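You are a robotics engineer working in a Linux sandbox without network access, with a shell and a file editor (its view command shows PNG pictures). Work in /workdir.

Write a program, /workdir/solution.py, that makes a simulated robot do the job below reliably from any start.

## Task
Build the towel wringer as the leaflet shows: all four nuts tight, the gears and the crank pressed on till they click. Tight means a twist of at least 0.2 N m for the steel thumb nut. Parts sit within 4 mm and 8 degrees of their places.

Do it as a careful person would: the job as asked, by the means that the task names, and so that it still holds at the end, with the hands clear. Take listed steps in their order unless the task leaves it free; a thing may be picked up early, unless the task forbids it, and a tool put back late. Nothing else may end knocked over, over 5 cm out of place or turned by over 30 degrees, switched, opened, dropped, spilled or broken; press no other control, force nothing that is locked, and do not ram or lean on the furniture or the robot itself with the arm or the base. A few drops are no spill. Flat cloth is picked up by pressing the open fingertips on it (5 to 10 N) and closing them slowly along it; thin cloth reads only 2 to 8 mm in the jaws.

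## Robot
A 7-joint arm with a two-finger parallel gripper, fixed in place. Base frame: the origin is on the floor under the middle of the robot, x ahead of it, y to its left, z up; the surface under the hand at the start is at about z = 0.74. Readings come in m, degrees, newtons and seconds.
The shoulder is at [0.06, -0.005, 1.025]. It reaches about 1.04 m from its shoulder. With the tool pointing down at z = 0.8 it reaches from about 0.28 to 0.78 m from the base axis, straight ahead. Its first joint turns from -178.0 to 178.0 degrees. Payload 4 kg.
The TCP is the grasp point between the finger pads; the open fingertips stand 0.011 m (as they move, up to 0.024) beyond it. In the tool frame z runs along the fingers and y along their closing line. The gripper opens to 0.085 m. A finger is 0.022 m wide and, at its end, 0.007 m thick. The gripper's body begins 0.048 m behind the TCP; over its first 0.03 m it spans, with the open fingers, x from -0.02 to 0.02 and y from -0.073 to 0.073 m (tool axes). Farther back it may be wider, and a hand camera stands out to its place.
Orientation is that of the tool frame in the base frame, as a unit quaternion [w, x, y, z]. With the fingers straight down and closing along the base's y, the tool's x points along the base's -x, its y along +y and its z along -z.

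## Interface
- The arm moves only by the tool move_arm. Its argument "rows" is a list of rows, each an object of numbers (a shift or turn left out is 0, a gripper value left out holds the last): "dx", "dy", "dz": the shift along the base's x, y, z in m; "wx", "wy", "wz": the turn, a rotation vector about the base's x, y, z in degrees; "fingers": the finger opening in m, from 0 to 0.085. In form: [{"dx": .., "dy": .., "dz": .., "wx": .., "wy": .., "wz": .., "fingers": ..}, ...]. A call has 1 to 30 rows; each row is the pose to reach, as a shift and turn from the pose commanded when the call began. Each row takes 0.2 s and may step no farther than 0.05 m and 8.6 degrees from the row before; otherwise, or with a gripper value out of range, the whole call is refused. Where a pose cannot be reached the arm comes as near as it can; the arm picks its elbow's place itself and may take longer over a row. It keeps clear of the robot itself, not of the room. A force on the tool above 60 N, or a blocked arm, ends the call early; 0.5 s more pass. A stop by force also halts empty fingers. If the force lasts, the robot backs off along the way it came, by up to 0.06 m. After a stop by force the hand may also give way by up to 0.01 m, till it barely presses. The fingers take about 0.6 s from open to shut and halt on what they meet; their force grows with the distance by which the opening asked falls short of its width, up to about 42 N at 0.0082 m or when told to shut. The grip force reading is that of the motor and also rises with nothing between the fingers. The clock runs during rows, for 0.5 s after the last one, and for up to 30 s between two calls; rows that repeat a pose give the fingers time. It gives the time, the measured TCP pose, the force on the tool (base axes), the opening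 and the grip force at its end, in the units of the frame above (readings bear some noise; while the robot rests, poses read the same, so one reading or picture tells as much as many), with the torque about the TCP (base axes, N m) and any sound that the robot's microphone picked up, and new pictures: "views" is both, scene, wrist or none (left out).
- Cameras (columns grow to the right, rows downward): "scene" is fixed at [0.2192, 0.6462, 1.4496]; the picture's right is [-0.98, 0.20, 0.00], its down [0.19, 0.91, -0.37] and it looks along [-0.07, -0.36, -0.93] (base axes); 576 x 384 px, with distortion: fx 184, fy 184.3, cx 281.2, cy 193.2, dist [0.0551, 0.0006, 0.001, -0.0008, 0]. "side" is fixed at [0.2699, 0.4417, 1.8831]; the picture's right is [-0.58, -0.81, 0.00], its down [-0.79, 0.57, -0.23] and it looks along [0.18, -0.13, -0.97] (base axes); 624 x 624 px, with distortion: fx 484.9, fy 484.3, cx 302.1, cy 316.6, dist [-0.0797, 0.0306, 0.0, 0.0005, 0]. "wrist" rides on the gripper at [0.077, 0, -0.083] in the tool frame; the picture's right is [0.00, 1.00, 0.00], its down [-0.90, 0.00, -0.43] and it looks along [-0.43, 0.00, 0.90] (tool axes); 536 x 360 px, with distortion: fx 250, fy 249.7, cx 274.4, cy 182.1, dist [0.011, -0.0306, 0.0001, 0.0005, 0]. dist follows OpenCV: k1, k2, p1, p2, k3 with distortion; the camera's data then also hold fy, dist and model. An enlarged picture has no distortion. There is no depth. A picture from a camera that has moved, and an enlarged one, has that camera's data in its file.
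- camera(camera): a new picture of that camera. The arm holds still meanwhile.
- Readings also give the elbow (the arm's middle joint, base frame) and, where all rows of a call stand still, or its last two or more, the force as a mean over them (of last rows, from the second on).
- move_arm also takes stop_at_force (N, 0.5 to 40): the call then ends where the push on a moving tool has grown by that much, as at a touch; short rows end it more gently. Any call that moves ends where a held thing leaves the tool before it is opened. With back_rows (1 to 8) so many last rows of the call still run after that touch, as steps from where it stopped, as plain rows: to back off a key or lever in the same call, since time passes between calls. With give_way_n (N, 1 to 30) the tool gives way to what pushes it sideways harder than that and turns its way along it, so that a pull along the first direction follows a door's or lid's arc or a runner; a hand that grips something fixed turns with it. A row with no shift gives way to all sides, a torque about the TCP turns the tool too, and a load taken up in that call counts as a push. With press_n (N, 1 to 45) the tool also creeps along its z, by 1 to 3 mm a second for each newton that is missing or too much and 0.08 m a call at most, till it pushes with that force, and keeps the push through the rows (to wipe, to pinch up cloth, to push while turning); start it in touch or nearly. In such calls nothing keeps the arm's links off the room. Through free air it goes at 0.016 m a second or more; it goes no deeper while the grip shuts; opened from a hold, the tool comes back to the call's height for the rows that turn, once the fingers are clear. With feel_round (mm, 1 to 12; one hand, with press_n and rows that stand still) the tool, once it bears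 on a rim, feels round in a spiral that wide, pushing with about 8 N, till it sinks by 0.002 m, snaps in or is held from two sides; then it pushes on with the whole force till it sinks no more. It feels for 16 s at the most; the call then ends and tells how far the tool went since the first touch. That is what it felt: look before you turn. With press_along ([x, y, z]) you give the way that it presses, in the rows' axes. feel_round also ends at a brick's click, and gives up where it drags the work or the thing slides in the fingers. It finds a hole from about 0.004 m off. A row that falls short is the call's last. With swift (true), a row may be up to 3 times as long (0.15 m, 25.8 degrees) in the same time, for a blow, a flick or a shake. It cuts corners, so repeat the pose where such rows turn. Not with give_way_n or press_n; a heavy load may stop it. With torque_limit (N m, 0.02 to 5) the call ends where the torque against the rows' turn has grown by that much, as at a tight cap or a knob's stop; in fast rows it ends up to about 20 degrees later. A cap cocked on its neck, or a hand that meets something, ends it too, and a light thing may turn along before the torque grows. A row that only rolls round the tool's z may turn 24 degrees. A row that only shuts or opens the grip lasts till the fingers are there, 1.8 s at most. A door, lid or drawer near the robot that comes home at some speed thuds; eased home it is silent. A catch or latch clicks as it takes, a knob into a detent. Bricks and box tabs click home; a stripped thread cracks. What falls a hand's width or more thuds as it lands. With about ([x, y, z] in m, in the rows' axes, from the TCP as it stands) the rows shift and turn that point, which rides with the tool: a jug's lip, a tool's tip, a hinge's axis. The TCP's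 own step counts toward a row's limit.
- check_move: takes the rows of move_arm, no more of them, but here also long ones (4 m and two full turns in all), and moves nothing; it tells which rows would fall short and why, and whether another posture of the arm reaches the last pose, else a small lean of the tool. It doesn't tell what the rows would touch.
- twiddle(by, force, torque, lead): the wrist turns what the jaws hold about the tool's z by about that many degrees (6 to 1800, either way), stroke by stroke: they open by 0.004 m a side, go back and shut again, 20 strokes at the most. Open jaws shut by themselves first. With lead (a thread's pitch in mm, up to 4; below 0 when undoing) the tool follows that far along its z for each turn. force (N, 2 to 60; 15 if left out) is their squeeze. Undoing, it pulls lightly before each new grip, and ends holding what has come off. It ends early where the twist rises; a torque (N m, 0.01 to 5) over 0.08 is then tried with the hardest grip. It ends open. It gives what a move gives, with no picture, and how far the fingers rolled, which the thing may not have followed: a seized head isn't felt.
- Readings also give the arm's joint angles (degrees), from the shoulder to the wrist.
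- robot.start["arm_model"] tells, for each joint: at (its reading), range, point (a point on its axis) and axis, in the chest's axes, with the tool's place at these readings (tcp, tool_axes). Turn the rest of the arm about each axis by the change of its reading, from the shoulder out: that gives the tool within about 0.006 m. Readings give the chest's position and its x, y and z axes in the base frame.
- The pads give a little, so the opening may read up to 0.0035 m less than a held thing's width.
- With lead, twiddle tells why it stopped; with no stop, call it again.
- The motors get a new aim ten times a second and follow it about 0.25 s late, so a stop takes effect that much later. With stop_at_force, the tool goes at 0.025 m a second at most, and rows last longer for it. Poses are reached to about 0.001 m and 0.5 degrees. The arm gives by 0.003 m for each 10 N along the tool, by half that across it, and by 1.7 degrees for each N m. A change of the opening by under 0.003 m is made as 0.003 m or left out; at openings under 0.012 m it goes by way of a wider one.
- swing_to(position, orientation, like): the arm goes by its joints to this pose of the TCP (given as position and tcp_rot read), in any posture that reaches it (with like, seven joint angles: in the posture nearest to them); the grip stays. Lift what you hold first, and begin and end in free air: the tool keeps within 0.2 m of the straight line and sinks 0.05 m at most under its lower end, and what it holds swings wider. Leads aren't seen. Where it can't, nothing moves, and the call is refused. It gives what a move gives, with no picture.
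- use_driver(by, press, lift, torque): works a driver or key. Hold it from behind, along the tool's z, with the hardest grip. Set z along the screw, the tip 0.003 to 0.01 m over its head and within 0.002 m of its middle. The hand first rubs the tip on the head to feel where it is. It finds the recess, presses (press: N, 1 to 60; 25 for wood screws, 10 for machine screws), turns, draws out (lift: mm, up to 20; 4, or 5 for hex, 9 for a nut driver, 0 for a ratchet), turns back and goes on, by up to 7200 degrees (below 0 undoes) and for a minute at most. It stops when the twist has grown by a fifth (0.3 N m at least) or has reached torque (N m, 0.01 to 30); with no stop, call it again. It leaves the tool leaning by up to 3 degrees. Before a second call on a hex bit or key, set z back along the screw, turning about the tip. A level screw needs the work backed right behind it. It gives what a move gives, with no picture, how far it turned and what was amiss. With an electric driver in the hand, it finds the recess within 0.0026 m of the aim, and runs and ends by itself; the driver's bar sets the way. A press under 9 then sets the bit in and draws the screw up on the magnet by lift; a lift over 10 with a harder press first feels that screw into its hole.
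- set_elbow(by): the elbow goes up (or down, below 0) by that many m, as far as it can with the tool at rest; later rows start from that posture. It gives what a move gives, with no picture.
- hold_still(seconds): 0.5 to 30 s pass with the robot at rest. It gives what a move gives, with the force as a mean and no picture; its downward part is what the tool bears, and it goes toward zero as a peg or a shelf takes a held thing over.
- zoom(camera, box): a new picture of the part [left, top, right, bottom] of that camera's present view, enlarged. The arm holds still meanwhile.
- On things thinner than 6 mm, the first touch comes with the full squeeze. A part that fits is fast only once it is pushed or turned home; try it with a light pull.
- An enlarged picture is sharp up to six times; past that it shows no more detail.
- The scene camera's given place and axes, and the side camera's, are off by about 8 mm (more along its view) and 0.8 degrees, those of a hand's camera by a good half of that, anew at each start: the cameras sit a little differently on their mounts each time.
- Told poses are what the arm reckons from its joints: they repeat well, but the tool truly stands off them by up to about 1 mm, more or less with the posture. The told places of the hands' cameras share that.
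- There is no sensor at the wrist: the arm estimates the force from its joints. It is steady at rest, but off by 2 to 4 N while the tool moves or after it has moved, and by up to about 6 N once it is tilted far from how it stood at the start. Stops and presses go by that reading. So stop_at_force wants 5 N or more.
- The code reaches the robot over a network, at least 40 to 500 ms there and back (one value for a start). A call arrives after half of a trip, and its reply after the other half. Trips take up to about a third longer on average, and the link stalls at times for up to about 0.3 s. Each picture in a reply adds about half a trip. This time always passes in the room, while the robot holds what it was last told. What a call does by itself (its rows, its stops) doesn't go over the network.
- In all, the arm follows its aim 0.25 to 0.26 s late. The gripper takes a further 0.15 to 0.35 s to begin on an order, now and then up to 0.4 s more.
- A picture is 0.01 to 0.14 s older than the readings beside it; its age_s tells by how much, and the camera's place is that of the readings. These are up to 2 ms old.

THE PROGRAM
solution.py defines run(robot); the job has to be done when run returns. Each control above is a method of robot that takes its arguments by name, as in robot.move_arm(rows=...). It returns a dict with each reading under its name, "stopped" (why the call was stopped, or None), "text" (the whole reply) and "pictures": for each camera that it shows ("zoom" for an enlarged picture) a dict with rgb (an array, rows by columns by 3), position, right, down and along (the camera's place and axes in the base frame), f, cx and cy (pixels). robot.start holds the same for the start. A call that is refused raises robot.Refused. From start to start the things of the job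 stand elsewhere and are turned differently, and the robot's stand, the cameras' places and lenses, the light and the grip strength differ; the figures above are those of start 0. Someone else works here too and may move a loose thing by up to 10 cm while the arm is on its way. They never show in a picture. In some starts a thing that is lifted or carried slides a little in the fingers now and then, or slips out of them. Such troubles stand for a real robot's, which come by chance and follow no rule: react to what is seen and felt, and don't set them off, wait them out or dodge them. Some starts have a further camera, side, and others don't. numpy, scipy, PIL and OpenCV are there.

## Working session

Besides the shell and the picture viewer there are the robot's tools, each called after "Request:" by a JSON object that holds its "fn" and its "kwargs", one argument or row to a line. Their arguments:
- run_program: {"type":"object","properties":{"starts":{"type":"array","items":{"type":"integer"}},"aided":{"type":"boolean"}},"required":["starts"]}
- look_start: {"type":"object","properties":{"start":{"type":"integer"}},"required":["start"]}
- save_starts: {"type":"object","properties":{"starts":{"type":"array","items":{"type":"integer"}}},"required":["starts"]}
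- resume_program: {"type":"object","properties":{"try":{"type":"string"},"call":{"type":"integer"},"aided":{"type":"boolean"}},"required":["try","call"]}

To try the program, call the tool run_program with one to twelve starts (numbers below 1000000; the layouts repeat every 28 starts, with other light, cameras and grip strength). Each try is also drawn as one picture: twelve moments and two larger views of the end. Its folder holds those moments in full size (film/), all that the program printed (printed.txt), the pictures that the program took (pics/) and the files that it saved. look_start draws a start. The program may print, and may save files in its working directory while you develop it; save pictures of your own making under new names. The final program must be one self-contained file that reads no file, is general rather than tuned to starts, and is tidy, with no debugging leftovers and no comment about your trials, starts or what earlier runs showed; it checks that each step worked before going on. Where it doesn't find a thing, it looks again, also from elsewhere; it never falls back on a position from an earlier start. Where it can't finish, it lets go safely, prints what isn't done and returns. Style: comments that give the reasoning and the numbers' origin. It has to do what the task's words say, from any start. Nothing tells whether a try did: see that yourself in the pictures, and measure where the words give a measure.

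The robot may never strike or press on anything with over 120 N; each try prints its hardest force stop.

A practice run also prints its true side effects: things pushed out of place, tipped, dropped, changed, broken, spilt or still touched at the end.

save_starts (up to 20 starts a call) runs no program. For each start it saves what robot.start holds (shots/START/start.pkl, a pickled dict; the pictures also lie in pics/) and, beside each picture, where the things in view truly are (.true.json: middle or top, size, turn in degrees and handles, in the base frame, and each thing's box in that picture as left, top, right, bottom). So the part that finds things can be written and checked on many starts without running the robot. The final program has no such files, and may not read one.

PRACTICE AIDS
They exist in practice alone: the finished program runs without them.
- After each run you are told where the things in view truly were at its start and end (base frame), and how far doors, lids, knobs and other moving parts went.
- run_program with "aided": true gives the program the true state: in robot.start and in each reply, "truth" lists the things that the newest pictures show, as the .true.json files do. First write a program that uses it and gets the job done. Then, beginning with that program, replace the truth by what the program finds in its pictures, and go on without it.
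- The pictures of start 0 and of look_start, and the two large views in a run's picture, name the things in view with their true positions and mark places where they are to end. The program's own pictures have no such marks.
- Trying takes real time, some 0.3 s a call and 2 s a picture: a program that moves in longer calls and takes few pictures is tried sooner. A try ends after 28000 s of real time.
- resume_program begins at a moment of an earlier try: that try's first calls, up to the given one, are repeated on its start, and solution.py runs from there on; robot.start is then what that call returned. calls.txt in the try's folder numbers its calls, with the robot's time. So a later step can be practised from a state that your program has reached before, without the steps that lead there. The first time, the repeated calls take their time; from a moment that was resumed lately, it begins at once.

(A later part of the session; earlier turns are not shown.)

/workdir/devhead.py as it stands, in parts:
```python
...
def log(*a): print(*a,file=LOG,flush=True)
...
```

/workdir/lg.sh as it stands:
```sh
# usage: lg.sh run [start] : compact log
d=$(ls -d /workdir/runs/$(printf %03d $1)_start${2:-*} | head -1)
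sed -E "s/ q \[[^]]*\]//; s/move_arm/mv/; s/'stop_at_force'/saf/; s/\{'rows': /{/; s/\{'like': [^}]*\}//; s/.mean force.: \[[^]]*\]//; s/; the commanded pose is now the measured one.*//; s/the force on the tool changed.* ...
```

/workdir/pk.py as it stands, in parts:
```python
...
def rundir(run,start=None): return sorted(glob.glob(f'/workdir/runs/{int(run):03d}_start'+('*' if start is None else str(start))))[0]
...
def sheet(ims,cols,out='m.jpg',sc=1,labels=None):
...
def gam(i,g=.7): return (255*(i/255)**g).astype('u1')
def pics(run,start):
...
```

```bash
cd /workdir && W=170 sh lg.sh 44 118 | sed -n '1318,1460p' | grep -v "zoom pic\|camera pic"
```

```text
== checkpoint s16 call 852 real 2691
take gear 2.2 [514.91 258.15 745.17] [ 0. 1.7 26.28] [ 0. -0.26 -0.97] 14.0 0
 #853 mv {1} t 2128.8 [354.2 195.3 825.7] F [2.7, -4.5, -2.8] w 57.7 0.1 {}
route 1 190.0000000000001
 #854 mv {7} t 2131.1 [354.1 194.8 930.8] F [4.0, -3.5, -2.8] w 57.7 0.0 
 #855 swing_to t 2134.6 [380.4 194.1 880.1] F [1.8, -2.0, 0.9] w 57.7 0.2 
 #856 swing_to t 2137.9 [518. 243.1 930.6] F [0.1, -1.9, -0.1] w 57.7 0.0 
 #857 mv {9, saf: 15} t 2143.4 [517.2 241.3 818.7] F [-1.1, 0.9, -1.8] w 57.7 0.2 
close_up gear [515.4 257.99 740.17] [ 0.49 -0.17 0. ] [-0. -0. 0.] 0.53 0.86
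 #859 mv {3, saf: 15} t 2145.5 [516.2 246.6 800.3] F [1.6, 1.0, 0.1] w 57.7 0.1 
 #860 mv {10, saf: 7} t 2148.3 [514.7 256.3 766.2] F [2.2, -0.9, -1.6] w 57.7 0.1 
feel [ -1.57 8.92 -33.81] left -0.4
close_up gear [515.36 257.86 740.17] [-0.04 -0.12 0. ] [0. 0. 0.] 0.46 0.74
 #862 mv {1} t 2150.6 [514.9 256.1 766.5] F [2.2, -0.9, -1.7] w 41.7 29.9 {}
gripped gear 41.7 [-0.11 0.32 0.03]
 #863 mv {5, saf: 20} t 2152.4 [515.1 256.2 774.8] F [1.2, -0.3, -1.5] w 41.7 29.7 
feel [0. 0. 8.] left -0.4
 #864 mv {4, saf: 15} t 2154.6 [515. 256.2 805.1] F [-0.5, -0.5, -1.9] w 41.7 29.7 
hold [ 0.4 -0.1 -0.1] [-0. -0. -0.] 0.42 [-0.2 0.1 2.7] [ 0. 2.7 -0. ] 0.40
route 1 250.0000000000001
 #866 mv {11} t 2158.4 [514.9 256.6 985.9] F [1.6, 1.3, -2.0] w 0.0 22.4 stopped in row 10: the held thing left the tool
TROUBLE a move through free air ended early (stopped in row 10: the held thing left the tool
 #867 mv {1} t 2159.4 [514.9 256.6 985.8] F [0.7, 1.9, -1.0] w 0.0 22.3 {}
 #868 mv {1} t 2160.8 [514.9 256.6 985.8] F [0.6, 1.9, -1.0] w 52.3 0.0 {}
route 1 245.78189752878131
 #869 swing_to t 2166.1 [ 433.9 332.4 1079.3] F [-0.4, 0.6, -1.6] w 52.3 0.0 
 #870 mv {1} t 2167.6 [ 434. 332.4 1079.2] F [-0.4, 0.7, -1.6] w 85.0 0.0 {}
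 #872 mv {7} t 2170.2 [ 525. 183.4 1077.3] F [-2.4, 1.0, -1.4] w 85.0 0.1 
candidate gear 0.69 [511.49 279.85 745.17]
close_up gear [512.21 279.93 740.17] [ 0.72 0.09 -0. ] [ 0. -0. -0.] 0.44 0.97
 #875 mv {7} t 2173.9 [ 433.4 332.4 1078.7] F [-1.9, -1.5, -2.3] w 85.0 0.1 
close_up gear [512.21 279.85 740.17] [ 0.01 -0.08 0. ] [ 0. -0. -0.] 0.46 0.98
lie [0.46 0.46 0.46 0.46 0.46 0.46 0.46 0.46] 0.41342576422599026 [ -0. 0. 1. 740.17]
take gear 2.2 [512.22 279.87 745.17] [ 0. 1.7 26.28] [ 0. -0.26 -0.97] 14.0 0
 #877 mv {1} t 2178.3 [ 433.7 332. 1078.8] F [-1.9, -1.4, -2.2] w 58.5 0.1 {}
route 1 339.00068497093923
 #878 swing_to t 2184.5 [517.5 264.4 840.1] F [0.1, -0.1, 0.7] w 58.5 0.0 
 #879 mv {3, saf: 15} t 2186.3 [517.7 265. 820. ] F [0.1, -1.4, -1.2] w 58.5 0.0 
close_up gear [512.49 280.07 740.17] [0.27 0.21 0. ] [-0. -0. 0.] 0.53 0.79
 #881 mv {3, saf: 15} t 2188.5 [515.5 270.3 800.3] F [1.9, -0.7, -1.1] w 58.5 0.0 
 #882 mv {10, saf: 7} t 2191.3 [512.4 278.7 766.6] F [-0.4, -1.0, -0.3] w 58.5 0.0 
feel [ -3.1 8.51 -33.81] left 0.1
close_up gear [512.46 280.15 740.17] [-0.03 0.08 0. ] [-0. 0. 0.] 0.48 0.71
 #884 mv {1} t 2193.6 [512.5 279. 767. ] F [2.3, 0.0, -1.5] w 42.5 30.3 {}
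gripped gear 42.5 [-0.65 -0.11 0.39]
 #885 mv {5, saf: 20} t 2195.3 [512.7 278.8 774.9] F [0.2, 0.4, -3.7] w 42.5 29.4 
feel [0. 0. 8.] left -0.4
 #886 mv {3, saf: 15} t 2197.5 [512.2 278.6 804.6] F [-0.1, -0.1, -0.8] w 42.5 29.0 
hold [-0. 0.1 0. ] [0. 0. 0.] 0.46 [-0.8 0.2 4.2] [-0. 4.6 -0. ] 0.38
route 1 279.9999999999999
 #888 mv {12} t 2201.8 [ 512.8 278.5 1020.5] F [1.4, -0.4, 0.2] w 42.1 28.6 
 #889 swing_to t 2206.0 [394.7 208.8 975.9] F [3.3, -1.8, -1.0] w 42.1 28.5 
 #890 swing_to t 2209.9 [ 355.6 193.8 1020.8] F [4.9, -3.5, -3.6] w 42.1 28.1 
 #891 mv {12, saf: 15} t 2217.1 [355.4 193.8 867.2] F [5.0, -4.0, -1.7] w 42.1 28.2 
 #892 mv {3, saf: 15} t 2218.7 [353.4 212.3 868.1] F [4.7, -5.5, -2.5] w 42.1 28.2 
hold [0.1 0.1 0.3] [-0. -0. 0.] 0.48 [0.3 0.1 0.3] [-0. -5.6 -0. ] 0.40
frame [-0.18 0.02] [0.02] 0.54 58
 #894 mv {2, saf: 15} t 2220.9 [353.9 218.9 869. ] F [1.7, -5.9, -4.0] w 42.1 28.3 
hold [0.1 0.4 0.3] [-0. 0. 0.] 0.46 [0.2 0.2 0.1] [-0. -7.9 0. ] 0.38
frame [-0.09 0.13] [0.02] 0.56 57
 #896 mv {2, saf: 15} t 2223.0 [353.6 221.6 869.1] F [4.0, -4.6, -1.9] w 42.1 27.9 
 #897 mv {10, saf: 7} t 2225.9 [352.8 229.8 868. ] F [2.4, -3.4, -1.5] w 42.1 28.2 
feel [-0.7 8.53 -0. ] left -0.0
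 #898 mv {2, saf: 7} t 2227.1 [353.2 232.5 868. ] F [4.6, -5.4, -2.9] w 42.1 28.4 
feel [-0.23 2.81 -0. ] left 0.1
 #899 mv {7, saf: 7} t 2229.3 [352.8 236. 868.3] F [5.1, -8.4, -1.6] w 42.1 28.4 
feel [-0.42 5.14 -0. ] left 1.8
slid to 0.1 of -1.5
 #900 mv {10, 'press_n': 10, 'press_along': [-0.08, 1.0, -0.0]} t 2232.0 [352.9 236.4 868.3] F [4.9, -8.4, -1.5] w 42.1 29.0 {}
 #901 mv {10, 'press_n': 14, 'press_along': [-0.08, 1.0, -0.0]} t 2234.8 [353. 236.5 868.4] F [4.1, -13.7, -2.8] w 42.1 28.4 {}
 #902 mv {10, 'press_n': 18, 'press_along': [-0.08, 1.0, -0.0]} t 2237.6 [353.1 236.6 868.1] F [4.1, -17.8, -0.7] w 42.1 28.5 {}
 #903 mv {10, 'press_n': 22, 'press_along': [-0.08, 1.0, -0.0]} t 2240.3 [353.1 236.6 868.2] F [4.0, -19.8, -2.1] w 42.1 28.6 {}
 #904 mv {10, 'press_n': 27, 'press_along': [-0.08, 1.0, -0.0]} t 2243.1 [352.6 241.5 867.8] F [2.3, -27.0, -1.4] w 41.3 26.9 {}
 #905 mv {9, saf: 20} t 2245.7 [353.6 226.5 868.6] F [3.1, -5.2, -1.9] w 41.3 27.0 
feel [ 1.94 -23.78 0. ] left 8.8
 #906 mv {2, saf: 15} t 2246.9 [353.3 220.7 869.4] F [2.4, -4.3, -1.2] w 41.3 26.7 
hold [-0.2 0.3 -0.8] [ 0. -0. -0.] 0.40 [0.1 0.1 0.8] [ -0. -18. 0.] 0.35
frame [ 0.26 -0.23] [-0.02] 0.57 59
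 #908 mv {2, saf: 15} t 2248.9 [353.3 222.9 867.3] F [3.5, -4.9, -2.1] w 41.3 27.1 
hold [-0.1 0.1 -0.5] [ 0. -0.1 -0. ] 0.40 [-0.3 -0.1 0.2] [ 0. -24.1 -0. ] 0.31
frame [0.05 0.18] [0.] 0.57 44
 #910 mv {2, saf: 15} t 2251.0 [353.4 223.8 868.5] F [3.4, -3.7, -1.2] w 41.3 25.8 
 #911 mv {8, saf: 7} t 2253.3 [352.5 229.7 867.8] F [3.5, -5.3, -3.0] w 41.3 26.6 
feel [-0.49 6.04 -0. ] left -2.2
 #912 mv {2, saf: 7} t 2254.5 [352.7 232.8 867.7] F [3.8, -3.7, -1.6] w 41.3 26.9 
feel [-0.21 2.6 -0. ] left -2.7
 #913 mv {6, saf: 7} t 2256.4 [352.4 237.3 867.8] F [3.3, -5.1, -1.4] w 41.3 26.1 
feel [-0.37 4.52 -0. ] left -2.7
slid to -1.5 of -1.5
 #914 mv {10, 'press_n': 10, 'press_along': [-0.08, 1.0, -0.0]} t 2259.2 [352.1 240.7 867.7] F [2.1, -9.8, -0.1] w 41.3 26.7 {}
 #915 mv {10, 'press_n': 14, 'press_along': [-0.08, 1.0, -0.0]} t 2262.0 [352.3 241.2 867.6] F [2.8, -12.9, -0.6] w 41.3 26.1 {}
 #916 mv {10, 'press_n': 18, 'press_along': [-0.08, 1.0, -0.0]} t 2264.7 [352.6 241.4 867.7] F [1.2, -17.8, 0.1] w 41.3 26.5 {}
 #917 mv {10, 'press_n': 22, 'press_along': [-0.08, 1.0, -0.0]} t 2267.5 [352.5 241.4 867.7] F [1.4, -21.8, 1.0] w 41.3 26.4 {}
 #918 mv {10, 'press_n': 27, 'press_along': [-0.08, 1.0, -0.0]} t 2270.2 [352.6 241.4 867.7] F [-0.3, -26.9, 1.6] w 41.3 26.8 {}
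 #919 mv {10, saf: 20} t 2273.0 [353.2 225.2 868.2] F [3.2, -5.5, -2.4] w 41.3 26.7 
feel [ 2.07 -25.39 0. ] left 9.3
 #920 mv {2, saf: 15} t 2274.1 [352.5 221.1 868.2] F [3.7, -4.0, -1.4] w 41.3 26.8 
hold [-0.1 0.4 -0.6] [ 0. -0. -0.] 0.37 [ 0.2 0.1 -0.5] [-0. -6.7 0. ] 0.33
frame [-0.2 -0.45] [-0.] 0.53 58
 #922 mv {2, saf: 15} t 2276.2 [353.6 223. 868.2] F [3.0, -4.0, -0.4] w 41.3 27.0 
hold [-0.1 0.4 -0.4] [-0. -0. 0.] 0.40 [-0. 0. -0.] [-0. -8.6 0. ] 0.30
frame [0.13 0.5 ] [-0.01] 0.54 43
 #924 mv {2, saf: 15} t 2278.2 [353.2 224. 868.1] F [3.8, -3.2, -1.3] w 41.3 26.7 
 #925 mv {7, saf: 7} t 2280.3 [352.2 230.2 868. ] F [4.5, -2.4, -1.6] w 41.3 26.6 
feel [-0.48 5.9 -0. ] left -2.7
 #926 mv {2, saf: 7} t 2281.5 [352.7 232.5 868.1] F [3.4, -5.3, -0.3] w 41.3 26.6 
feel [-0.17 2.16 -0. ] left -2.8
 #927 mv {6, saf: 7} t 2283.5 [352. 237.9 867.7] F [2.7, -4.0, -2.4] w 41.3 26.8 
feel [-0.4 4.89 -0. ] left -3.3
slid to -2.0 of -1.5
 #928 mv {10, 'press_n': 10, 'press_along': [-0.08, 1.0, -0.0]} t 2286.4 [352.1 241.1 867.8] F [4.3, -9.6, -1.8] w 41.3 27.4 {}
 #929 mv {10, 'press_n': 14, 'press_along': [-0.08, 1.0, -0.0]} t 2289.2 [352.5 241.4 867.7] F [3.0, -13.7, -0.7] w 41.3 26.8 {}
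 #930 mv {10, 'press_n': 18, 'press_along': [-0.08, 1.0, -0.0]} t 2291.9 [352.6 241.5 867.7] F [1.5, -18.7, 0.1] w 41.3 27.1 {}
 #931 mv {10, 'press_n': 22, 'press_along': [-0.08, 1.0, -0.0]} t 2294.7 [352.6 241.5 867.7] F [1.8, -22.6, 0.9] w 41.3 27.0 {}
 #932 mv {10, 'press_n': 27, 'press_along': [-0.08, 1.0, -0.0]} t 2297.4 [352.6 241.5 867.7] F [0.3, -27.7, 1.5] w 41.3 26.9 {}
 #933 mv {10, saf: 20} t 2300.2 [352.8 226.2 868.6] F [5.9, -1.8, 0.6] w 41.3 26.8 
feel [ 2.1 -25.94 0. ] left 10.8
TROUBLE it does not go in
 #934 mv {1} t 2301.1 [352.7 226.3 868.5] F [5.9, -1.8, 0.7] w 41.3 26.9 {}
route 1 310.0000000000001
 #935 mv {11} t 2304.7 [ 352.5 225.8 1051.1] F [3.6, -3.3, -1.1] w 41.3 27.0 
 #936 swing_to t 2308.9 [ 390. 233.1 1007.4] F [2.4, -1.2, 1.0] w 41.3 26.8 
 #937 swing_to t 2312.9 [ 511.7 278.7 1050.1] F [-1.6, -0.2, -3.3] w 41.3 26.7 
 #938 mv {18, saf: 15} t 2324.0 [511.8 278.7 797.3] F [0.5, 1.3, -1.8] w 41.3 26.8 
 #939 mv {3, saf: 15} t 2325.8 [511.8 279.1 777.1] F [0.5, -1.8, 0.0] w 41.3 26.7 
 #940 mv {8, saf: 7} t 2328.2 [511.6 278.9 766.8] F [-0.5, 1.1, -1.7] w 41.3 26.9 
feel [ -0. -0. -10.5] left 0.2
```

```bash
cd /workdir && W=150 sh lg.sh 44 120 | sed -n '1318,1730p' | grep -E "^(take|hold|SLID|slid|FELT|TROUBLE|gripped|lie|cand)|press_n|heard" | sed "s/'press_along': [^}]*//" | head -75; echo; for d in runs/04[24]_start*; do echo $d $(grep -E "snap|click" $d/log.txt | sed -E "s/.*\{'rows': [0-9]+, ([^,}]*).*'heard': (.*)/[\1 \2]/" | cut -c1-60); done
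```

```text
TROUBLE a move through free air ended early (the held thing left the tool
candidate gear 0.66 [338.06 56.46 745.24]
lie [0.51 0.51 0.51 0.51 0.51 0.51 0.51 0.51] 0.46252748605675237 [ 0. 0. 1. 740.24]
take gear 2.5 [337.14 56.17 745.24] [ 0. 1.7 26.28] [ 0. -0.26 -0.97] 14.0 0
gripped gear 42.5 [ 0.06 -0.17 0.46]
hold [ 0. -0. 0.] [-0. 0.1 0. ] 0.40 [-0.1 -0.1 -0. ] [ 0. 11.3 -0. ] 0.35
hold [-0.1 -0.1 0.3] [ 0. -0.1 0. ] 0.43 [-0. -0.1 0. ] [-0. 6.7 0. ] 0.40
hold [ 0. -0.1 -0. ] [-0. -0.1 -0. ] 0.44 [-0. -0.1 -0. ] [-0. 5.6 0. ] 0.45
slid to 0.5 of -1.5
 #854 mv {10, 'press_n': 10, } t 2081.1 [583.7 92.1 868.9] F [0.6, -10.1, 1.9] w 42.5 28.1 {}
 #855 mv {10, 'press_n': 14, } t 2083.7 [583.8 92.2 868.8] F [0.3, -14.3, 2.4] w 42.5 27.9 {}
 #856 mv {10, 'press_n': 18, } t 2086.3 [584.2 92.5 869.1] F [0.3, -17.9, 3.1] w 42.5 27.3 {}
 #857 mv {10, 'press_n': 22, } t 2089.0 [584.4 92.6 869.2] F [-0.5, -22.3, 3.6] w 42.5 28.3 {}
 #858 mv {10, 'press_n': 27, } t 2091.7 [584.3 100. 868.4] F [0.6, -25.4, 2.9] w 42.0 28.3 {}
hold [ 0.1 -0.2 -0.3] [ 0. -0.1 0.1] 0.21 [-0.4 -0. 9. ] [0. 1.4 0. ] 0.47
SLID
hold [-0.1 -0.1 0.2] [-0. 0.1 -0. ] 0.44 [ 0.3 -0.1 1.9] [ 0. -6.8 -0. ] 0.43
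slid to 3.4 of -1.5
 #868 mv {3, 'press_n': 8, 'feel_round': 3, } t 2120.9 [586.4 90.3 878. ] F [2.9, -9.5, 7.7] w 42.0 27.7 {, 'the tool
FELT to 2.9
 #869 mv {10, 'press_n': 10, } t 2123.7 [585.7 90.1 877.1] F [2.2, -9.9, 4.7] w 42.0 28.0 {}
 #870 mv {10, 'press_n': 14, } t 2126.4 [586. 90.1 876.4] F [1.2, -12.8, 4.4] w 42.0 27.6 {}
 #871 mv {10, 'press_n': 18, } t 2129.1 [586.4 90.8 875.6] F [1.2, -18.0, 4.7] w 42.5 27.6 {}
 #872 mv {10, 'press_n': 22, } t 2131.7 [585.9 98.3 876.2] F [0.8, -22.4, 4.6] w 42.0 26.7 {}
 #873 mv {10, 'press_n': 27, } t 2134.3 [586.2 99.6 876. ] F [-0.5, -27.2, 4.1] w 42.0 26.9 {}
hold [ 0.1 0.1 -0.2] [-0. 0. -0.] 0.15 [0.3 0.1 3.8] [-0. 5.5 -0. ] 0.25
TROUBLE it does not sit in the fingers as it should
candidate gear 0.65 [346.63 58.15 745.24]
lie [0.53 0.53 0.53 0.53 0.53 0.53 0.53 0.53] 0.48070466048147337 [ -0. 0. 1. 740.24]
take gear 2.4 [345.63 57.94 745.24] [ 0. -1.7 26.28] [ 0. 0.26 -0.97] 14.0 0
gripped gear 42.5 [ 0.09 -0.06 0.02]
hold [-0.1 -0. -0. ] [-0.1 0.2 0. ] 0.42 [-0.5 -0. 0.1] [-0. 4.9 0. ] 0.48
hold [ 0. 0.1 -0.2] [-0. -0.3 -0. ] 0.44 [-0.2 0.1 0. ] [-0. 9. 0.] 0.37
hold [-0.1 -0. 0.4] [-0. -0.3 -0. ] 0.43 [-0.1 -0. 0. ] [ 0. 5.8 -0. ] 0.44
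slid to 0.5 of -1.5
 #917 mv {10, 'press_n': 10, } t 2232.6 [584.3 92.4 869.2] F [-0.1, -9.7, 5.0] w 42.5 28.3 {}
 #918 mv {10, 'press_n': 14, } t 2235.2 [584.5 92.7 869. ] F [-0.2, -14.3, 5.6] w 42.5 28.1 {}
 #919 mv {10, 'press_n': 18, } t 2237.9 [584.4 92.7 869.1] F [0.5, -18.0, 6.0] w 42.5 27.4 {}
 #920 mv {10, 'press_n': 22, } t 2240.5 [584.3 92.8 869. ] F [0.0, -22.3, 6.7] w 42.5 27.9 {}
 #921 mv {10, 'press_n': 27, } t 2243.2 [584. 100.1 868.4] F [-1.8, -25.9, 4.1] w 42.5 28.1 {}
hold [-0. 0. 0.1] [-0. -0. -0.] 0.23 [-1.4 -0.2 7.9] [ 0. 1.3 -0. ] 0.48
SLID
hold [-0. -0.1 0.1] [-0. -0. -0.1] 0.49 [-0. 0.1 1.8] [-0. -9.7 0. ] 0.39
slid to 4.7 of -1.5
 #932 mv {3, 'press_n': 8, 'feel_round': 3, } t 2275.0 [586.7 90.1 875.2] F [2.3, -6.5, 7.7] w 42.5 27.6 {, 'the tool
FELT to 4.6
 #933 mv {10, 'press_n': 10, } t 2277.9 [586.6 90.2 874. ] F [2.4, -11.4, 7.1] w 42.5 27.8 {}
 #934 mv {10, 'press_n': 14, } t 2280.5 [586.6 90.2 873.5] F [2.0, -14.3, 6.0] w 42.5 27.4 {}
 #935 mv {10, 'press_n': 18, } t 2283.2 [586.7 90.6 873.2] F [3.1, -17.7, 6.0] w 42.5 27.6 {}
 #936 mv {10, 'press_n': 22, } t 2285.8 [586.8 91. 872.7] F [2.6, -22.0, 5.4] w 42.5 27.9 {}
 #937 mv {10, 'press_n': 27, } t 2288.5 [586.9 99.7 872.2] F [-0.7, -25.7, 4.7] w 42.0 26.5 {}
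hold [ 0.2 -0. -0.6] [-0. -0. -0.] 0.13 [-1.3 0.1 14. ] [ -0. -17.2 0. ] 0.25
TROUBLE it does not sit in the fingers as it should
take gear 2.4 [347.97 57.23 745.24] [ 0. 1.7 26.28] [ 0. -0.26 -0.97] 14.0 0
gripped gear 42.0 [ 0.36 0.17 -0.16]
hold [-0.1 -0.3 -0. ] [-0. 0.2 0. ] 0.43 [-0.2 -0.2 -0. ] [-0. 10.2 0. ] 0.36
hold [-0.2 0. 0.7] [0. 0. 0.] 0.45 [ 0.9 -0.1 2.2] [0. 0.7 0. ] 0.48
hold [-0.1 0.2 0.4] [ 0. -0. 0.] 0.44 [-0.1 0.1 0. ] [-0. 5.1 0. ] 0.48
slid to 0.4 of -1.5
 #970 mv {10, 'press_n': 10, } t 2371.4 [583.8 92.9 868.9] F [2.2, -10.2, 1.7] w 42.0 27.7 {}
 #971 mv {10, 'press_n': 14, } t 2374.1 [584.3 93. 869. ] F [0.8, -14.5, 2.1] w 42.0 27.3 {}
 #972 mv {10, 'press_n': 18, } t 2376.7 [584.5 93.2 869.1] F [-0.7, -17.9, 2.7] w 42.0 27.5 {}
 #973 mv {10, 'press_n': 22, } t 2379.4 [584.5 93.2 869.1] F [-1.8, -22.5, 3.2] w 42.0 28.1 {}
 #974 mv {10, 'press_n': 27, } t 2382.0 [584.3 99.6 867.8] F [-0.5, -22.7, 4.0] w 41.6 26.8 {}
hold [ 0.2 0. -0.9] [ 0. -0. 0.] 0.20 [-1.3 0.1 6.2] [-0. 2. 0.] 0.50
SLID
hold [-0.1 0.2 0.2] [-0. -0.1 -0. ] 0.50 [0.3 0. 1.3] [-0. -6.4 0. ] 0.47
slid to 5.5 of -1.5
 #985 mv {3, 'press_n': 8, 'feel_round': 3, } t 2413.6 [585.6 89.5 874.7] F [4.5, -7.5, 6.4] w 41.1 26.3 {, 'the tool
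FELT to 5.3
 #986 mv {10, 'press_n': 10, } t 2416.2 [584.6 89.3 873.8] F [2.9, -10.2, 4.6] w 41.1 26.3 {}
 #987 mv {10, 'press_n': 14, } t 2418.9 [584.3 89.3 873.1] F [2.2, -14.5, 6.5] w 41.1 26.2 {}
 #988 mv {10, 'press_n': 18, } t 2421.6 [584.3 89.4 872.6] F [2.7, -16.9, 6.6] w 41.1 26.0 {}
 #989 mv {10, 'press_n': 22, } t 2424.2 [584.6 89.7 871.9] F [1.1, -22.7, 5.7] w 41.1 25.9 {}
 #990 mv {10, 'press_n': 27, } t 2426.9 [584.4 92.4 871.1] F [0.7, -25.5, 6.2] w 40.7 25.2 {}

runs/042_start100 ['stop_at_force': 7 'snap'}] ['stop_at_force': 7 'snap'}] ['stop_at_force': 7 'snap'}]
runs/042_start102 ['stop_at_force': 7 'snap'}] ['press_n': 8 'snap', 'stopped in row 3': 'it sank and bears ['stop_at_force': 7 'snap'}]
runs/042_start103 ['press_n': 8 'snap', 'stopped in row 3': 'it sank and bears ['stop_at_force': 7 'snap'}] ['stop_at_force': 7 'snap'}]
runs/042_start104 ['stop_at_force': 7 'snap'}] ['press_n': 8 'snap', 'stopped in row 3': 'it sank and bears ['stop_at_force': 7 'snap'}]
runs/042_start105 ['press_n': 8 'snap', 'stopped in row 3': 'it sank and bears ['press_n': 8 'snap', 'stopped in row 3': 'it sank and bears ['stop_at_force': 7 'snap'}]
runs/042_start106 ['press_n': 8 'snap', 'stopped in row 3': 'it sank and bears ['press_n': 8 'snap', 'stopped in row 3': 'it sank and bears ['press_n': 10 'snap'}]
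runs/042_start107 ['press_n': 10 'snap'}] ['press_n': 14 'snap'}] ['press_n': 10 'snap'}]
runs/042_start110 ['press_n': 8 'snap', 'stopped in row 3': 'it sank and bears ['press_n': 8 'snap', 'stopped in row 3': 'it sank and bears ['press_n': 8 'snap', 'stopped in row 3': 'it sank and bears
runs/042_start111 ['press_n': 8 'snap', 'stopped in row 3': 'it sank and bears ['stop_at_force': 7 'snap'}] ['stop_at_force': 7 'snap'}]
runs/042_start87
runs/042_start98 ['stop_at_force': 7 'snap'}] ['stop_at_force': 7 'snap'}] ['press_n': 8 'snap', 'stopped in row 3': 'it sank and bears
runs/042_start99 ['stop_at_force': 7 'snap'}] ['stop_at_force': 7 'snap'}] ['press_n': 10 'snap'}]
runs/044_start112 ['press_n': 8 'snap', 'stopped in row 3': 'it sank and bears ['press_n': 8 'snap', 'stopped in row 3': 'it sank and bears ['stop_at_force': 7 'snap'}]
runs/044_start113 ['stop_at_force': 7 'snap'}] ['stop_at_force': 7 'snap'}] ['press_n': 10 'snap'}]
runs/044_start114 ['press_n': 8 'snap', 'stopped in row 3': 'it sank and bears ['stop_at_force': 7 'snap'}] ['stop_at_force': 7 'snap'}]
runs/044_start115 ['stop_at_force': 7 'snap'}] ['press_n': 8 'snap', 'stopped in row 3': 'it sank and bears ['stop_at_force': 7 'snap'}]
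runs/044_start116 ['stop_at_force': 7 'snap'}] ['stop_at_force': 7 'snap'}] ['stop_at_force': 7 'snap'}]
runs/044_start117
runs/044_start118 ['press_n': 8 'snap', 'stopped in row 3': 'it sank and bears
runs/044_start119 ['stop_at_force': 7 'snap'}] ['stop_at_force': 7 'snap'}] ['press_n': 10 'snap'}]
runs/044_start120 ['stop_at_force': 7 'snap'}]
runs/044_start121 ['press_n': 8 'snap', 'stopped in row 3': 'it sank and bears ['stop_at_force': 7 'snap'}] ['stop_at_force': 7 'snap'}]
runs/044_start122 ['press_n': 8 'snap', 'stopped in row 3': 'it sank and bears ['press_n': 8 'snap', 'stopped in row 3': 'it sank and bears ['stop_at_force': 7 'snap'}]
runs/044_start131 ['press_n': 8 'snap', 'stopped in row 3': 'it sank and bears ['stop_at_force': 7 'snap'}] ['stop_at_force': 7 'snap'}]
```

```bash
cd /workdir && cat pk.py; ls runs/044_start118/pics | wc -l; grep -n "pic" runs/044_start118/log.txt | awk -F: '$1>1318 && $1<1420' | tr '\n' ';' | cut -c1-900
```

```text
import sys,glob,pickle,os,numpy as np,cv2
def rundir(run,start=None): return sorted(glob.glob(f'/workdir/runs/{int(run):03d}_start'+('*' if start is None else str(start))))[0]
def load(run,i,start=None): return pickle.load(open(rundir(run,start)+f'/c{i:03d}.pkl','rb'))
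def sheet(ims,cols,out='m.jpg',sc=1,labels=None):
    if os.path.exists(out):os.remove(out)
    h=max(i.shape[0] for i in ims);w=max(i.shape[1] for i in ims);L=[]
    for k,i in enumerate(ims):
        m=np.zeros((h,w,3),'u1');m[:i.shape[0],:i.shape[1]]=i
        if sc!=1:m=cv2.resize(m,None,fx=sc,fy=sc,interpolation=cv2.INTER_AREA if sc<1 else cv2.INTER_CUBIC)
        if labels is not None:cv2.putText(m,str(labels[k]),(3,14),0,.5,(255,255,0),1)
        L.append(m)
    L+=[L[0]*0]*(-len(L)%cols)
    cv2.imwrite(out,np.vstack([np.hstack(L[i:i+cols]) for i in range(0,len(L),cols)])[...,::-1],[1,93])
def gam(i,g=.7): return (255*(i/255)**g).astype('u1')
def pics(run,start):
    d=rundir(run,start);M=pickle.load(open(d+'/meta.pkl','rb'))
    F=sorted([f for f in glob.glob(d+'/pics/*.png') if ('wrist' in f or 'zoom' in f)],key=lambda f:int(os.path.basename(f).split('_')[0]))[-len(M):]
    class P(dict):
        def __missing__(s,k):
            if k!='rgb':raise KeyError(k)
            return cv2.imread(s['file'])[...,::-1].copy()
    return [P(m,file=f) for m,f in zip(M,F)]
574
1326:  #858 zoom pic 228;1331:  #861 zoom pic 229;1338:  #865 zoom pic 230;1348:  #871 camera pic 231;1350:  #873 camera pic 232;1352:  #874 zoom pic 233;1355:  #876 zoom pic 234;1363:  #880 zoom pic 235;1368:  #883 zoom pic 236;1375:  #887 zoom pic 237;1383:  #893 zoom pic 238;1387:  #895 zoom pic 239;1406:  #907 zoom pic 240;1410:  #909 zoom pic 241;
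```

```bash
cd /workdir && cat > t.py <<'EOF'
from pk import *
P=pics(44,118);Q=pics(44,120)
import re
L=open(rundir(44,120)+'/log.txt').read().split('\n')
n=[int(l.split()[-1]) for l in L[1290:1365] if 'zoom pic' in l];print(n)
ims=[P[228],P[235],Q[n[0]],Q[n[5]]]
sheet([gam(i['rgb'],.45) for i in ims],2,labels=['118 before','118 after','120 before','120 after'],sc=1.2)
print(ims[0]['rgb'].shape)
EOF
python t.py
```

```text
[228, 229, 230, 231, 234, 235, 236, 237, 238, 239, 240]
(357, 536, 3)
```

View /workdir/m.jpg

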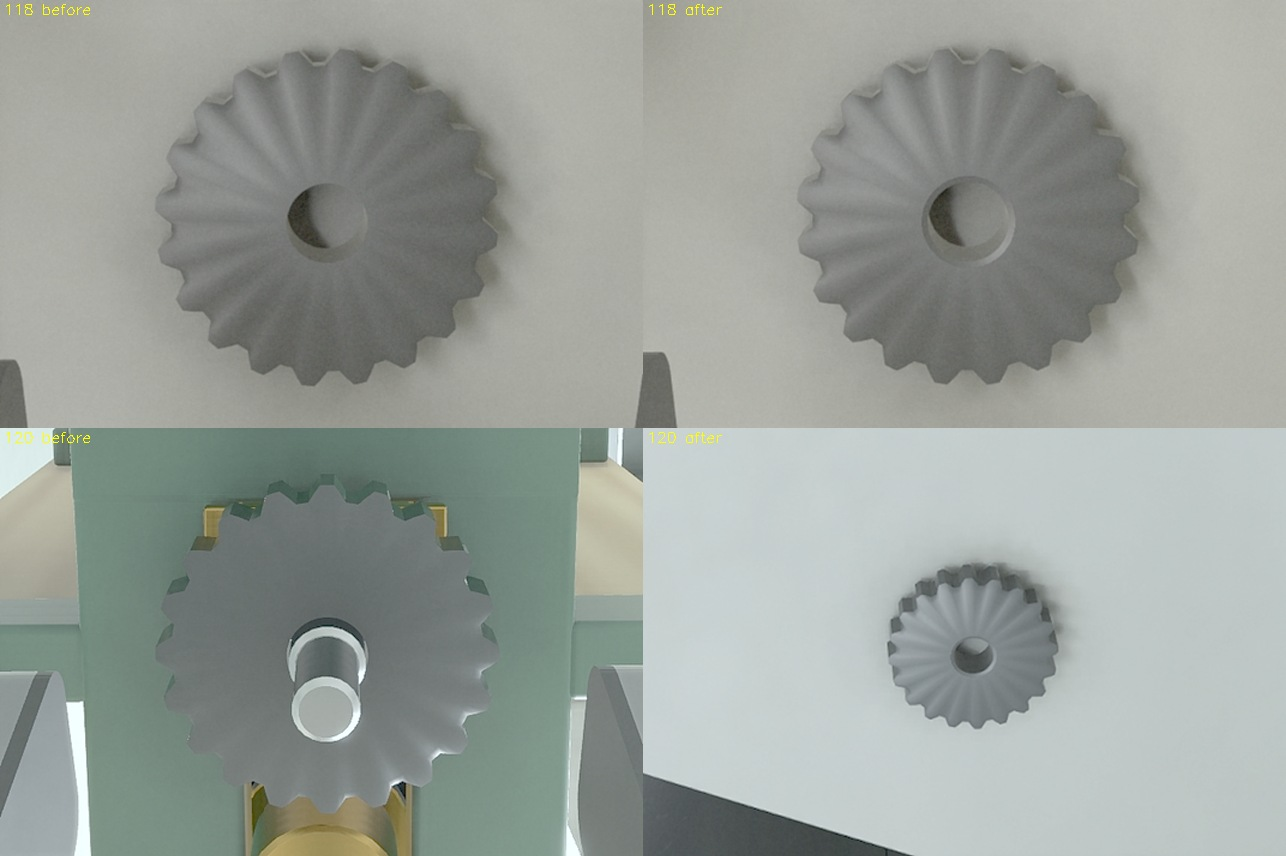

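```bash
cd /workdir && W=170 sh lg.sh 44 117 | sed -n '598,626p' | grep -v "zoom pic\|camera pic"; echo; for d in runs/0{29,30,31,32,33,34,42,44}_start*; do [ -f $d/log.txt ] && awk -v d=$(basename $d) '/^take /{n=$2" "$3; from=$0; sub(/^[^[]*/,"",from); sub(/\].*/,"]",from)} /left the tool/{p=$0; sub(/.* t [0-9.]+ /,"",p); sub(/ F .*/,"",p); c=$2; pend=1; printf "%s %s from %s prev %s %s at %s", d,n,from,prev,c,p} /^take / && pend {print " -> "from; pend=0} /^  #.* t /{prev=$0; sub(/.* t [0-9.]+ /,"",prev); sub(/ F .*/,"",prev)} END{if(pend)print ""}' $d/log.txt; done | sed -E 's/\.[0-9]*//g; s/ +/ /g'
```

```text
 #356 mv {1} t 738.0 [418.3 387.2 960.5] F [1.2, 0.2, -0.8] w 36.7 0.0 {}
route 1 250.0
 #357 mv {3} t 739.4 [418.7 387.5 990.5] F [0.7, -0.2, -0.7] w 36.7 0.1 
 #358 swing_to t 743.5 [395.4 157.7 990.5] F [1.5, 0.3, 1.4] w 36.7 0.0 
 #359 mv {12, saf: 15} t 751.0 [395.9 157.7 825.9] F [-0.2, 0.0, 1.4] w 36.7 0.1 
close_up pressure saddle [395.9 157.52 740.16] [ 0.35 -0.17 0. ] [0. 0. 0.18] 0.70 0.74
 #361 mv {3, saf: 15} t 752.9 [396.7 156.9 806.6] F [0.8, 0.2, 1.6] w 36.7 0.0 
 #362 mv {10, saf: 7} t 755.5 [396.5 157.6 771.7] F [-0.2, -0.5, 1.3] w 36.7 0.0 
feel [ -0. 0. -35.] left 0.2
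close_up pressure saddle [395.78 157.71 740.16] [-0.13 0.19 0. ] [ 0. 0. -0.19] 0.69 0.54
 #364 mv {1} t 757.1 [396.7 157.7 772. ] F [-0.1, -0.5, 1.4] w 22.8 35.1 {}
gripped pressure saddle 22.8 [-0.25 0.56 0.57]
 #365 mv {5, saf: 20} t 758.7 [396.3 157.7 779. ] F [0.5, 0.6, -0.8] w 22.8 35.3 
feel [0. 0. 8.] left 0.5
 #366 mv {3, saf: 15} t 760.8 [396.9 157.6 809.5] F [1.3, -0.5, -1.4] w 22.8 35.5 
hold [ 0.2 0.3 -0. ] [ 0. -0. -0.] 0.61 [0.1 0.3 3. ] [ 0. 21.4 0. ] 0.42
route 1 279.99999999999955
 #368 mv {12} t 764.8 [ 396.1 157.5 1020.8] F [0.3, 0.7, -1.7] w 22.8 34.5 
 #369 swing_to t 766.6 [ 418.8 216.9 1029.6] F [1.8, 0.4, -0.1] w 0.0 28.5 the held thing left the tool
TROUBLE a move through free air ended early (the held thing left the tool
 #370 mv {1} t 767.4 [ 419.4 214.6 1030.5] F [0.5, 0.9, -1.1] w 0.0 27.9 {, 'heard': 'thud'}
 #371 mv {1} t 768.7 [ 419.4 214.6 1030.5] F [0.6, 0.9, -1.2] w 30.9 0.1 {}
route 1 289.39947840411605
 #372 swing_to t 773.6 [ 399.6 315.7 1085.3] F [1.3, -0.8, -0.3] w 30.9 0.1 
 #373 mv {1} t 775.2 [ 399.6 315.5 1085.1] F [1.4, -0.7, -0.2] w 85.3 0.1 {}

029_start3 drip pan from [ 443 -143 750] prev [ 440 -151 777 ] move_arm at [ 440 -152 806]029_start3 drip pan from [ 443 -143 750] prev [ 440 -152 796] a at TROUBLE a move through free air ended early (stopped in row 3: the held thing left the tool; the commanded pose is now the measured one) -> [ 441 -144 750]
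029_start6 thumb nut from [451 396 747] prev [261 423 902] move_arm at [296 400 906 ]029_start6 thumb nut from [451 396 747] prev [346 602 901 ] move_arm at [346 598 907]
030_start6 thumb nut from [392 339 747] prev [244 421 902] move_arm at [201 382 903] -> [496 148 752]
031_start3 drip pan from [ 443 -143 751] prev [ 577 -185 904] move_arm at [ 522 -150 905]031_start3 drip pan from [ 443 -143 751] prev [ 557 -174 904] move_arm at [ 499 -139 904]031_start3 drip pan from [ 443 -143 751] prev [ 532 -160 904] move_arm at [ 482 -126 904] -> [ 417 -389 753]
031_start45 thumb nut from [ 326 -325 747] prev [ 326 -325 990 ] swing_to at [553 -40 999]031_start45 thumb nut from [ 326 -325 747] prev [553 -40 999] a at TROUBLE a move through free air ended early (the held thing left the tool; the commanded pose is now the measured one) -> [ 709 -277 747]
032_start54 drip pan from [351 92 750] prev [352 101 839] move_arm at [482 101 816]032_start54 drip pan from [351 92 750] prev [468 101 819] a at TROUBLE a move through free air ended early (stopped in row 10: the held thing left the tool; the commanded pose is now the measured one)
032_start56 spring 0 from [812 32 752] prev [807 32 811] move_arm at [807 32 911]032_start56 spring 0 from [812 32 752] prev [807 32 911] a at TROUBLE a move through free air ended early (stopped in row 6: the held thing left the tool; the commanded pose is now the measured one) -> [812 32 752]
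032_start56 thumb nut from [723 28 747] prev [723 28 806] move_arm at [664 79 874]032_start56 thumb nut from [723 28 747] prev [672 72 864] a at TROUBLE a move through free air ended early (stopped in row 8: the held thing left the tool; the commanded pose is now the measured one) -> [668 74 747]
032_start57 drip pan from [441 130 750] prev [444 121 807] move_arm at [443 121 908]032_start57 drip pan from [441 130 750] prev [443 121 908] a at TROUBLE a move through free air ended early (stopped in row 6: the held thing left the tool; the commanded pose is now the measured one) -> [440 128 750]
032_start57 pressure saddle from [ 543 -209 752] prev [ 544 -208 809] move_arm at [ 544 -208 1020]032_start57 pressure saddle from [ 543 -209 752] prev [ 544 -208 1020] a at TROUBLE a move through free air ended early (stopped in row 12: the held thing left the tool; the commanded pose is now the measured one) -> [ 544 -207 752]
032_start60 spring 0 from [ 238 -496 752] prev [ 238 -497 989] swing_to at [ 329 -435 990 ]032_start60 spring 0 from [ 238 -496 752] prev [ 329 -435 990 ] a at TROUBLE a move through free air ended early (the held thing left the tool; the commanded pose is now the measured one) -> [ 403 -308 752]
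034_start84 bearing block from [700 201 753] prev [700 201 786] move_arm at [700 202 816]034_start84 bearing block from [700 201 753] prev [700 202 806] a at TROUBLE a move through free air ended early (stopped in row 3: the held thing left the tool; the commanded pose is now the measured one) -> [694 193 753]
034_start84 bearing block from [694 193 753] prev [694 194 787] move_arm at [694 194 817]034_start84 bearing block from [694 193 753] prev [694 194 807] a at TROUBLE a move through free air ended early (stopped in row 3: the held thing left the tool; the commanded pose is now the measured one) -> [695 196 753]
034_start84 pressure saddle from [ 468 -230 752] prev [ 468 -230 809] move_arm at [ 468 -230 890]034_start84 pressure saddle from [ 468 -230 752] prev [ 468 -230 890] a at TROUBLE a move through free air ended early (stopped in row 5: the held thing left the tool; the commanded pose is now the measured one) -> [ 570 -233 752]
034_start88 thumb nut from [ 439 -259 747] prev [ 539 -102 899] move_arm at [ 540 -101 866]034_start88 thumb nut from [ 439 -259 747] prev [ 539 -101 877] a at TROUBLE a move through free air ended early (stopped in row 3: the held thing left the tool; the commanded pose is now the measured one) -> [ 398 -387 753]
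034_start89 drip pan from [247 300 750] prev [251 292 776] move_arm at [252 292 806]034_start89 drip pan from [247 300 750] prev [252 292 796] a at TROUBLE a move through free air ended early (stopped in row 3: the held thing left the tool; the commanded pose is now the measured one) -> [248 297 750]
034_start89 bearing block from [546 232 752] prev [547 233 788] move_arm at [547 233 814]034_start89 bearing block from [546 232 752] prev [546 233 800] a at TROUBLE a move through free air ended early (stopped in row 3: the held thing left the tool; the commanded pose is now the measured one) -> [749 157 752]
034_start89 thumb nut from [486 292 747] prev [486 293 768] move_arm at [488 295 783] -> [486 312 747]
034_start92 thumb nut from [ 329 -124 747] prev [ 330 -124 806] move_arm at [ 343 -129 897]034_start92 thumb nut from [ 329 -124 747] prev [ 343 -129 897] a at TROUBLE a move through free air ended early (stopped in row 5: the held thing left the tool; the commanded pose is now the measured one)
034_start94 feed board from [691 515 762] prev [693 508 810] move_arm at [676 498 883]034_start94 feed board from [691 515 762] prev [676 498 883] a at TROUBLE a move through free air ended early (stopped in row 5: the held thing left the tool; the commanded pose is now the measured one)
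034_start95 thumb nut from [ 795 -245 747] prev [ 562 -217 810] move_arm at [ 563 -218 798]034_start95 thumb nut from [ 795 -245 747] prev [ 562 -218 809] a at TROUBLE a move through free air ended early (stopped in row 2: the held thing left the tool; the commanded pose is now the measured one) -> [ 565 -191 747]
034_start95 crank 6 from [468 2 750] prev [398 31 887] move_arm at [433 -25 885]034_start95 crank 6 from [468 2 750] prev [433 -25 885] a at TROUBLE a move through free air ended early (stopped in row 12: the held thing left the tool; the commanded pose is now the measured one) -> [651 41 768]
034_start96 pressure saddle from [454 107 752] prev [454 107 989] swing_to at [460 131 991 ]034_start96 pressure saddle from [454 107 752] prev [460 131 991 ] a at TROUBLE a move through free air ended early (the held thing left the tool; the commanded pose is now the measured one) -> [463 131 752]
034_start96 thumb nut from [727 411 747] prev [723 407 809] swing_to at [607 196 809]034_start96 thumb nut from [727 411 747] prev [607 196 809] a at TROUBLE a move through free air ended early (the held thing left the tool; the commanded pose is now the measured one) -> [610 203 747]
042_start110 bearing block from [412 -96 753] prev [ 411 -97 1020] swing_to at [ 436 -65 1021]042_start110 bearing block from [412 -96 753] prev [ 436 -65 1021] a at TROUBLE a move through free air ended early (the held thing left the tool; the commanded pose is now the measured one) -> [438 -73 753]
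042_start87 pressure saddle from [ 354 -267 752] prev [ 355 -267 990] swing_to at [ 382 -267 992]042_start87 pressure saddle from [ 354 -267 752] prev [ 382 -267 992] a at TROUBLE a move through free air ended early (the held thing left the tool; the commanded pose is now the measured one) -> [ 384 -299 751]
042_start87 spring 0 from [ 268 -529 753] prev [ 269 -529 1019] swing_to at [ 449 -358 1023]042_start87 spring 0 from [ 268 -529 753] prev [ 449 -358 1023] a at TROUBLE a move through free air ended early (the held thing left the tool; the commanded pose is now the measured one) -> [ 614 -434 753]
042_start98 bearing block from [ 335 -189 753] prev [ 335 -190 786] move_arm at [ 335 -190 809]042_start98 bearing block from [ 335 -189 753] prev [ 335 -190 797] a at TROUBLE a move through free air ended early (stopped in row 2: the held thing left the tool; the commanded pose is now the measured one) -> [ 332 -192 753]
042_start98 thumb nut from [ 553 -187 747] prev [ 553 -188 776] move_arm at [ 552 -187 806]042_start98 thumb nut from [ 553 -187 747] prev [ 553 -187 796] a at TROUBLE a move through free air ended early (stopped in row 4: the held thing left the tool; the commanded pose is now the measured one) -> [ 363 -355 747]
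044_start112 spring 0 from [811 31 753] prev [807 31 990] swing_to at [643 276 996]044_start112 spring 0 from [811 31 753] prev [643 276 996] a at TROUBLE a move through free air ended early (the held thing left the tool; the commanded pose is now the measured one) -> [744 241 752]
044_start115 spring 0 from [ 267 -529 752] prev [ 267 -529 812] move_arm at [ 267 -529 1020]044_start115 spring 0 from [ 267 -529 752] prev [ 267 -529 1020] a at TROUBLE a move through free air ended early (stopped in row 12: the held thing left the tool; the commanded pose is now the measured one) -> [ 265 -531 752]
044_start115 gear 2 from [ 245 -433 744] prev [ 246 -432 804 ] move_arm at [ 246 -432 857]044_start115 gear 2 from [ 245 -433 744] prev [ 246 -432 857] a at TROUBLE a move through free air ended early (stopped in row 3: the held thing left the tool; the commanded pose is now the measured one) -> [ 244 -432 744]
044_start117 pressure saddle from [395 157 752] prev [ 396 157 1020] swing_to at [ 418 216 1029]044_start117 pressure saddle from [395 157 752] prev [ 418 216 1029] a at TROUBLE a move through free air ended early (the held thing left the tool; the commanded pose is now the measured one)
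044_start118 thumb nut from [449 394 747] prev [179 360 901] move_arm at [174 351 904] -> [494 147 753]
044_start118 gear 2 from [637 177 745] prev [635 178 900] swing_to at [596 150 865]044_start118 gear 2 from [637 177 745] prev [596 150 865] a at TROUBLE a move through free air ended early (the held thing left the tool; the commanded pose is now the measured one) -> [605 155 745]
044_start118 gear 2 from [514 258 745] prev [515 256 805] move_arm at [514 256 985]044_start118 gear 2 from [514 258 745] prev [514 256 985] a at TROUBLE a move through free air ended early (stopped in row 10: the held thing left the tool; the commanded pose is now the measured one) -> [512 279 745]
044_start120 thumb nut from [453 308 747] prev [452 309 777] move_arm at [453 309 807]044_start120 thumb nut from [453 308 747] prev [452 309 797] a at TROUBLE a move through free air ended early (stopped in row 4: the held thing left the tool; the commanded pose is now the measured one) -> [ 329 -123 747]
044_start120 gear 2 from [377 30 745] prev [ 380 29 1021] swing_to at [ 385 46 1011]044_start120 gear 2 from [377 30 745] prev [ 385 46 1011] a at TROUBLE a move through free air ended early (the held thing left the tool; the commanded pose is now the measured one) -> [337 56 745]
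044_start120 gear 2 from [347 56 745] prev [583 92 871] move_arm at [583 87 967 ]044_start120 gear 2 from [347 56 745] prev [583 87 967 ] a at TROUBLE a move through free air ended early (stopped in row 6: the held thing left the tool; the commanded pose is now the measured one)044_start120 gear 2 from [347 56 745] prev [583 87 967 ] a at <run_path>Trouble: a move through free air ended early (stopped in row 6: the held thing left the tool; the commanded pose is now the measured one)
044_start122 feed board from [693 514 762] prev [692 508 780] move_arm at [692 508 805]044_start122 feed board from [693 514 762] prev [692 508 792] a at TROUBLE a move through free air ended early (stopped in row 2: the held thing left the tool; the commanded pose is now the measured one) -> [694 515 762]
044_start122 pressure saddle from [365 -0 752] prev [372 0 779 ] move_arm at [371 0 806]044_start122 pressure saddle from [365 -0 752] prev [371 0 791] a at TROUBLE a move through free air ended early (stopped in row 2: the held thing left the tool; the commanded pose is now the measured one) -> [377 1 752]
```

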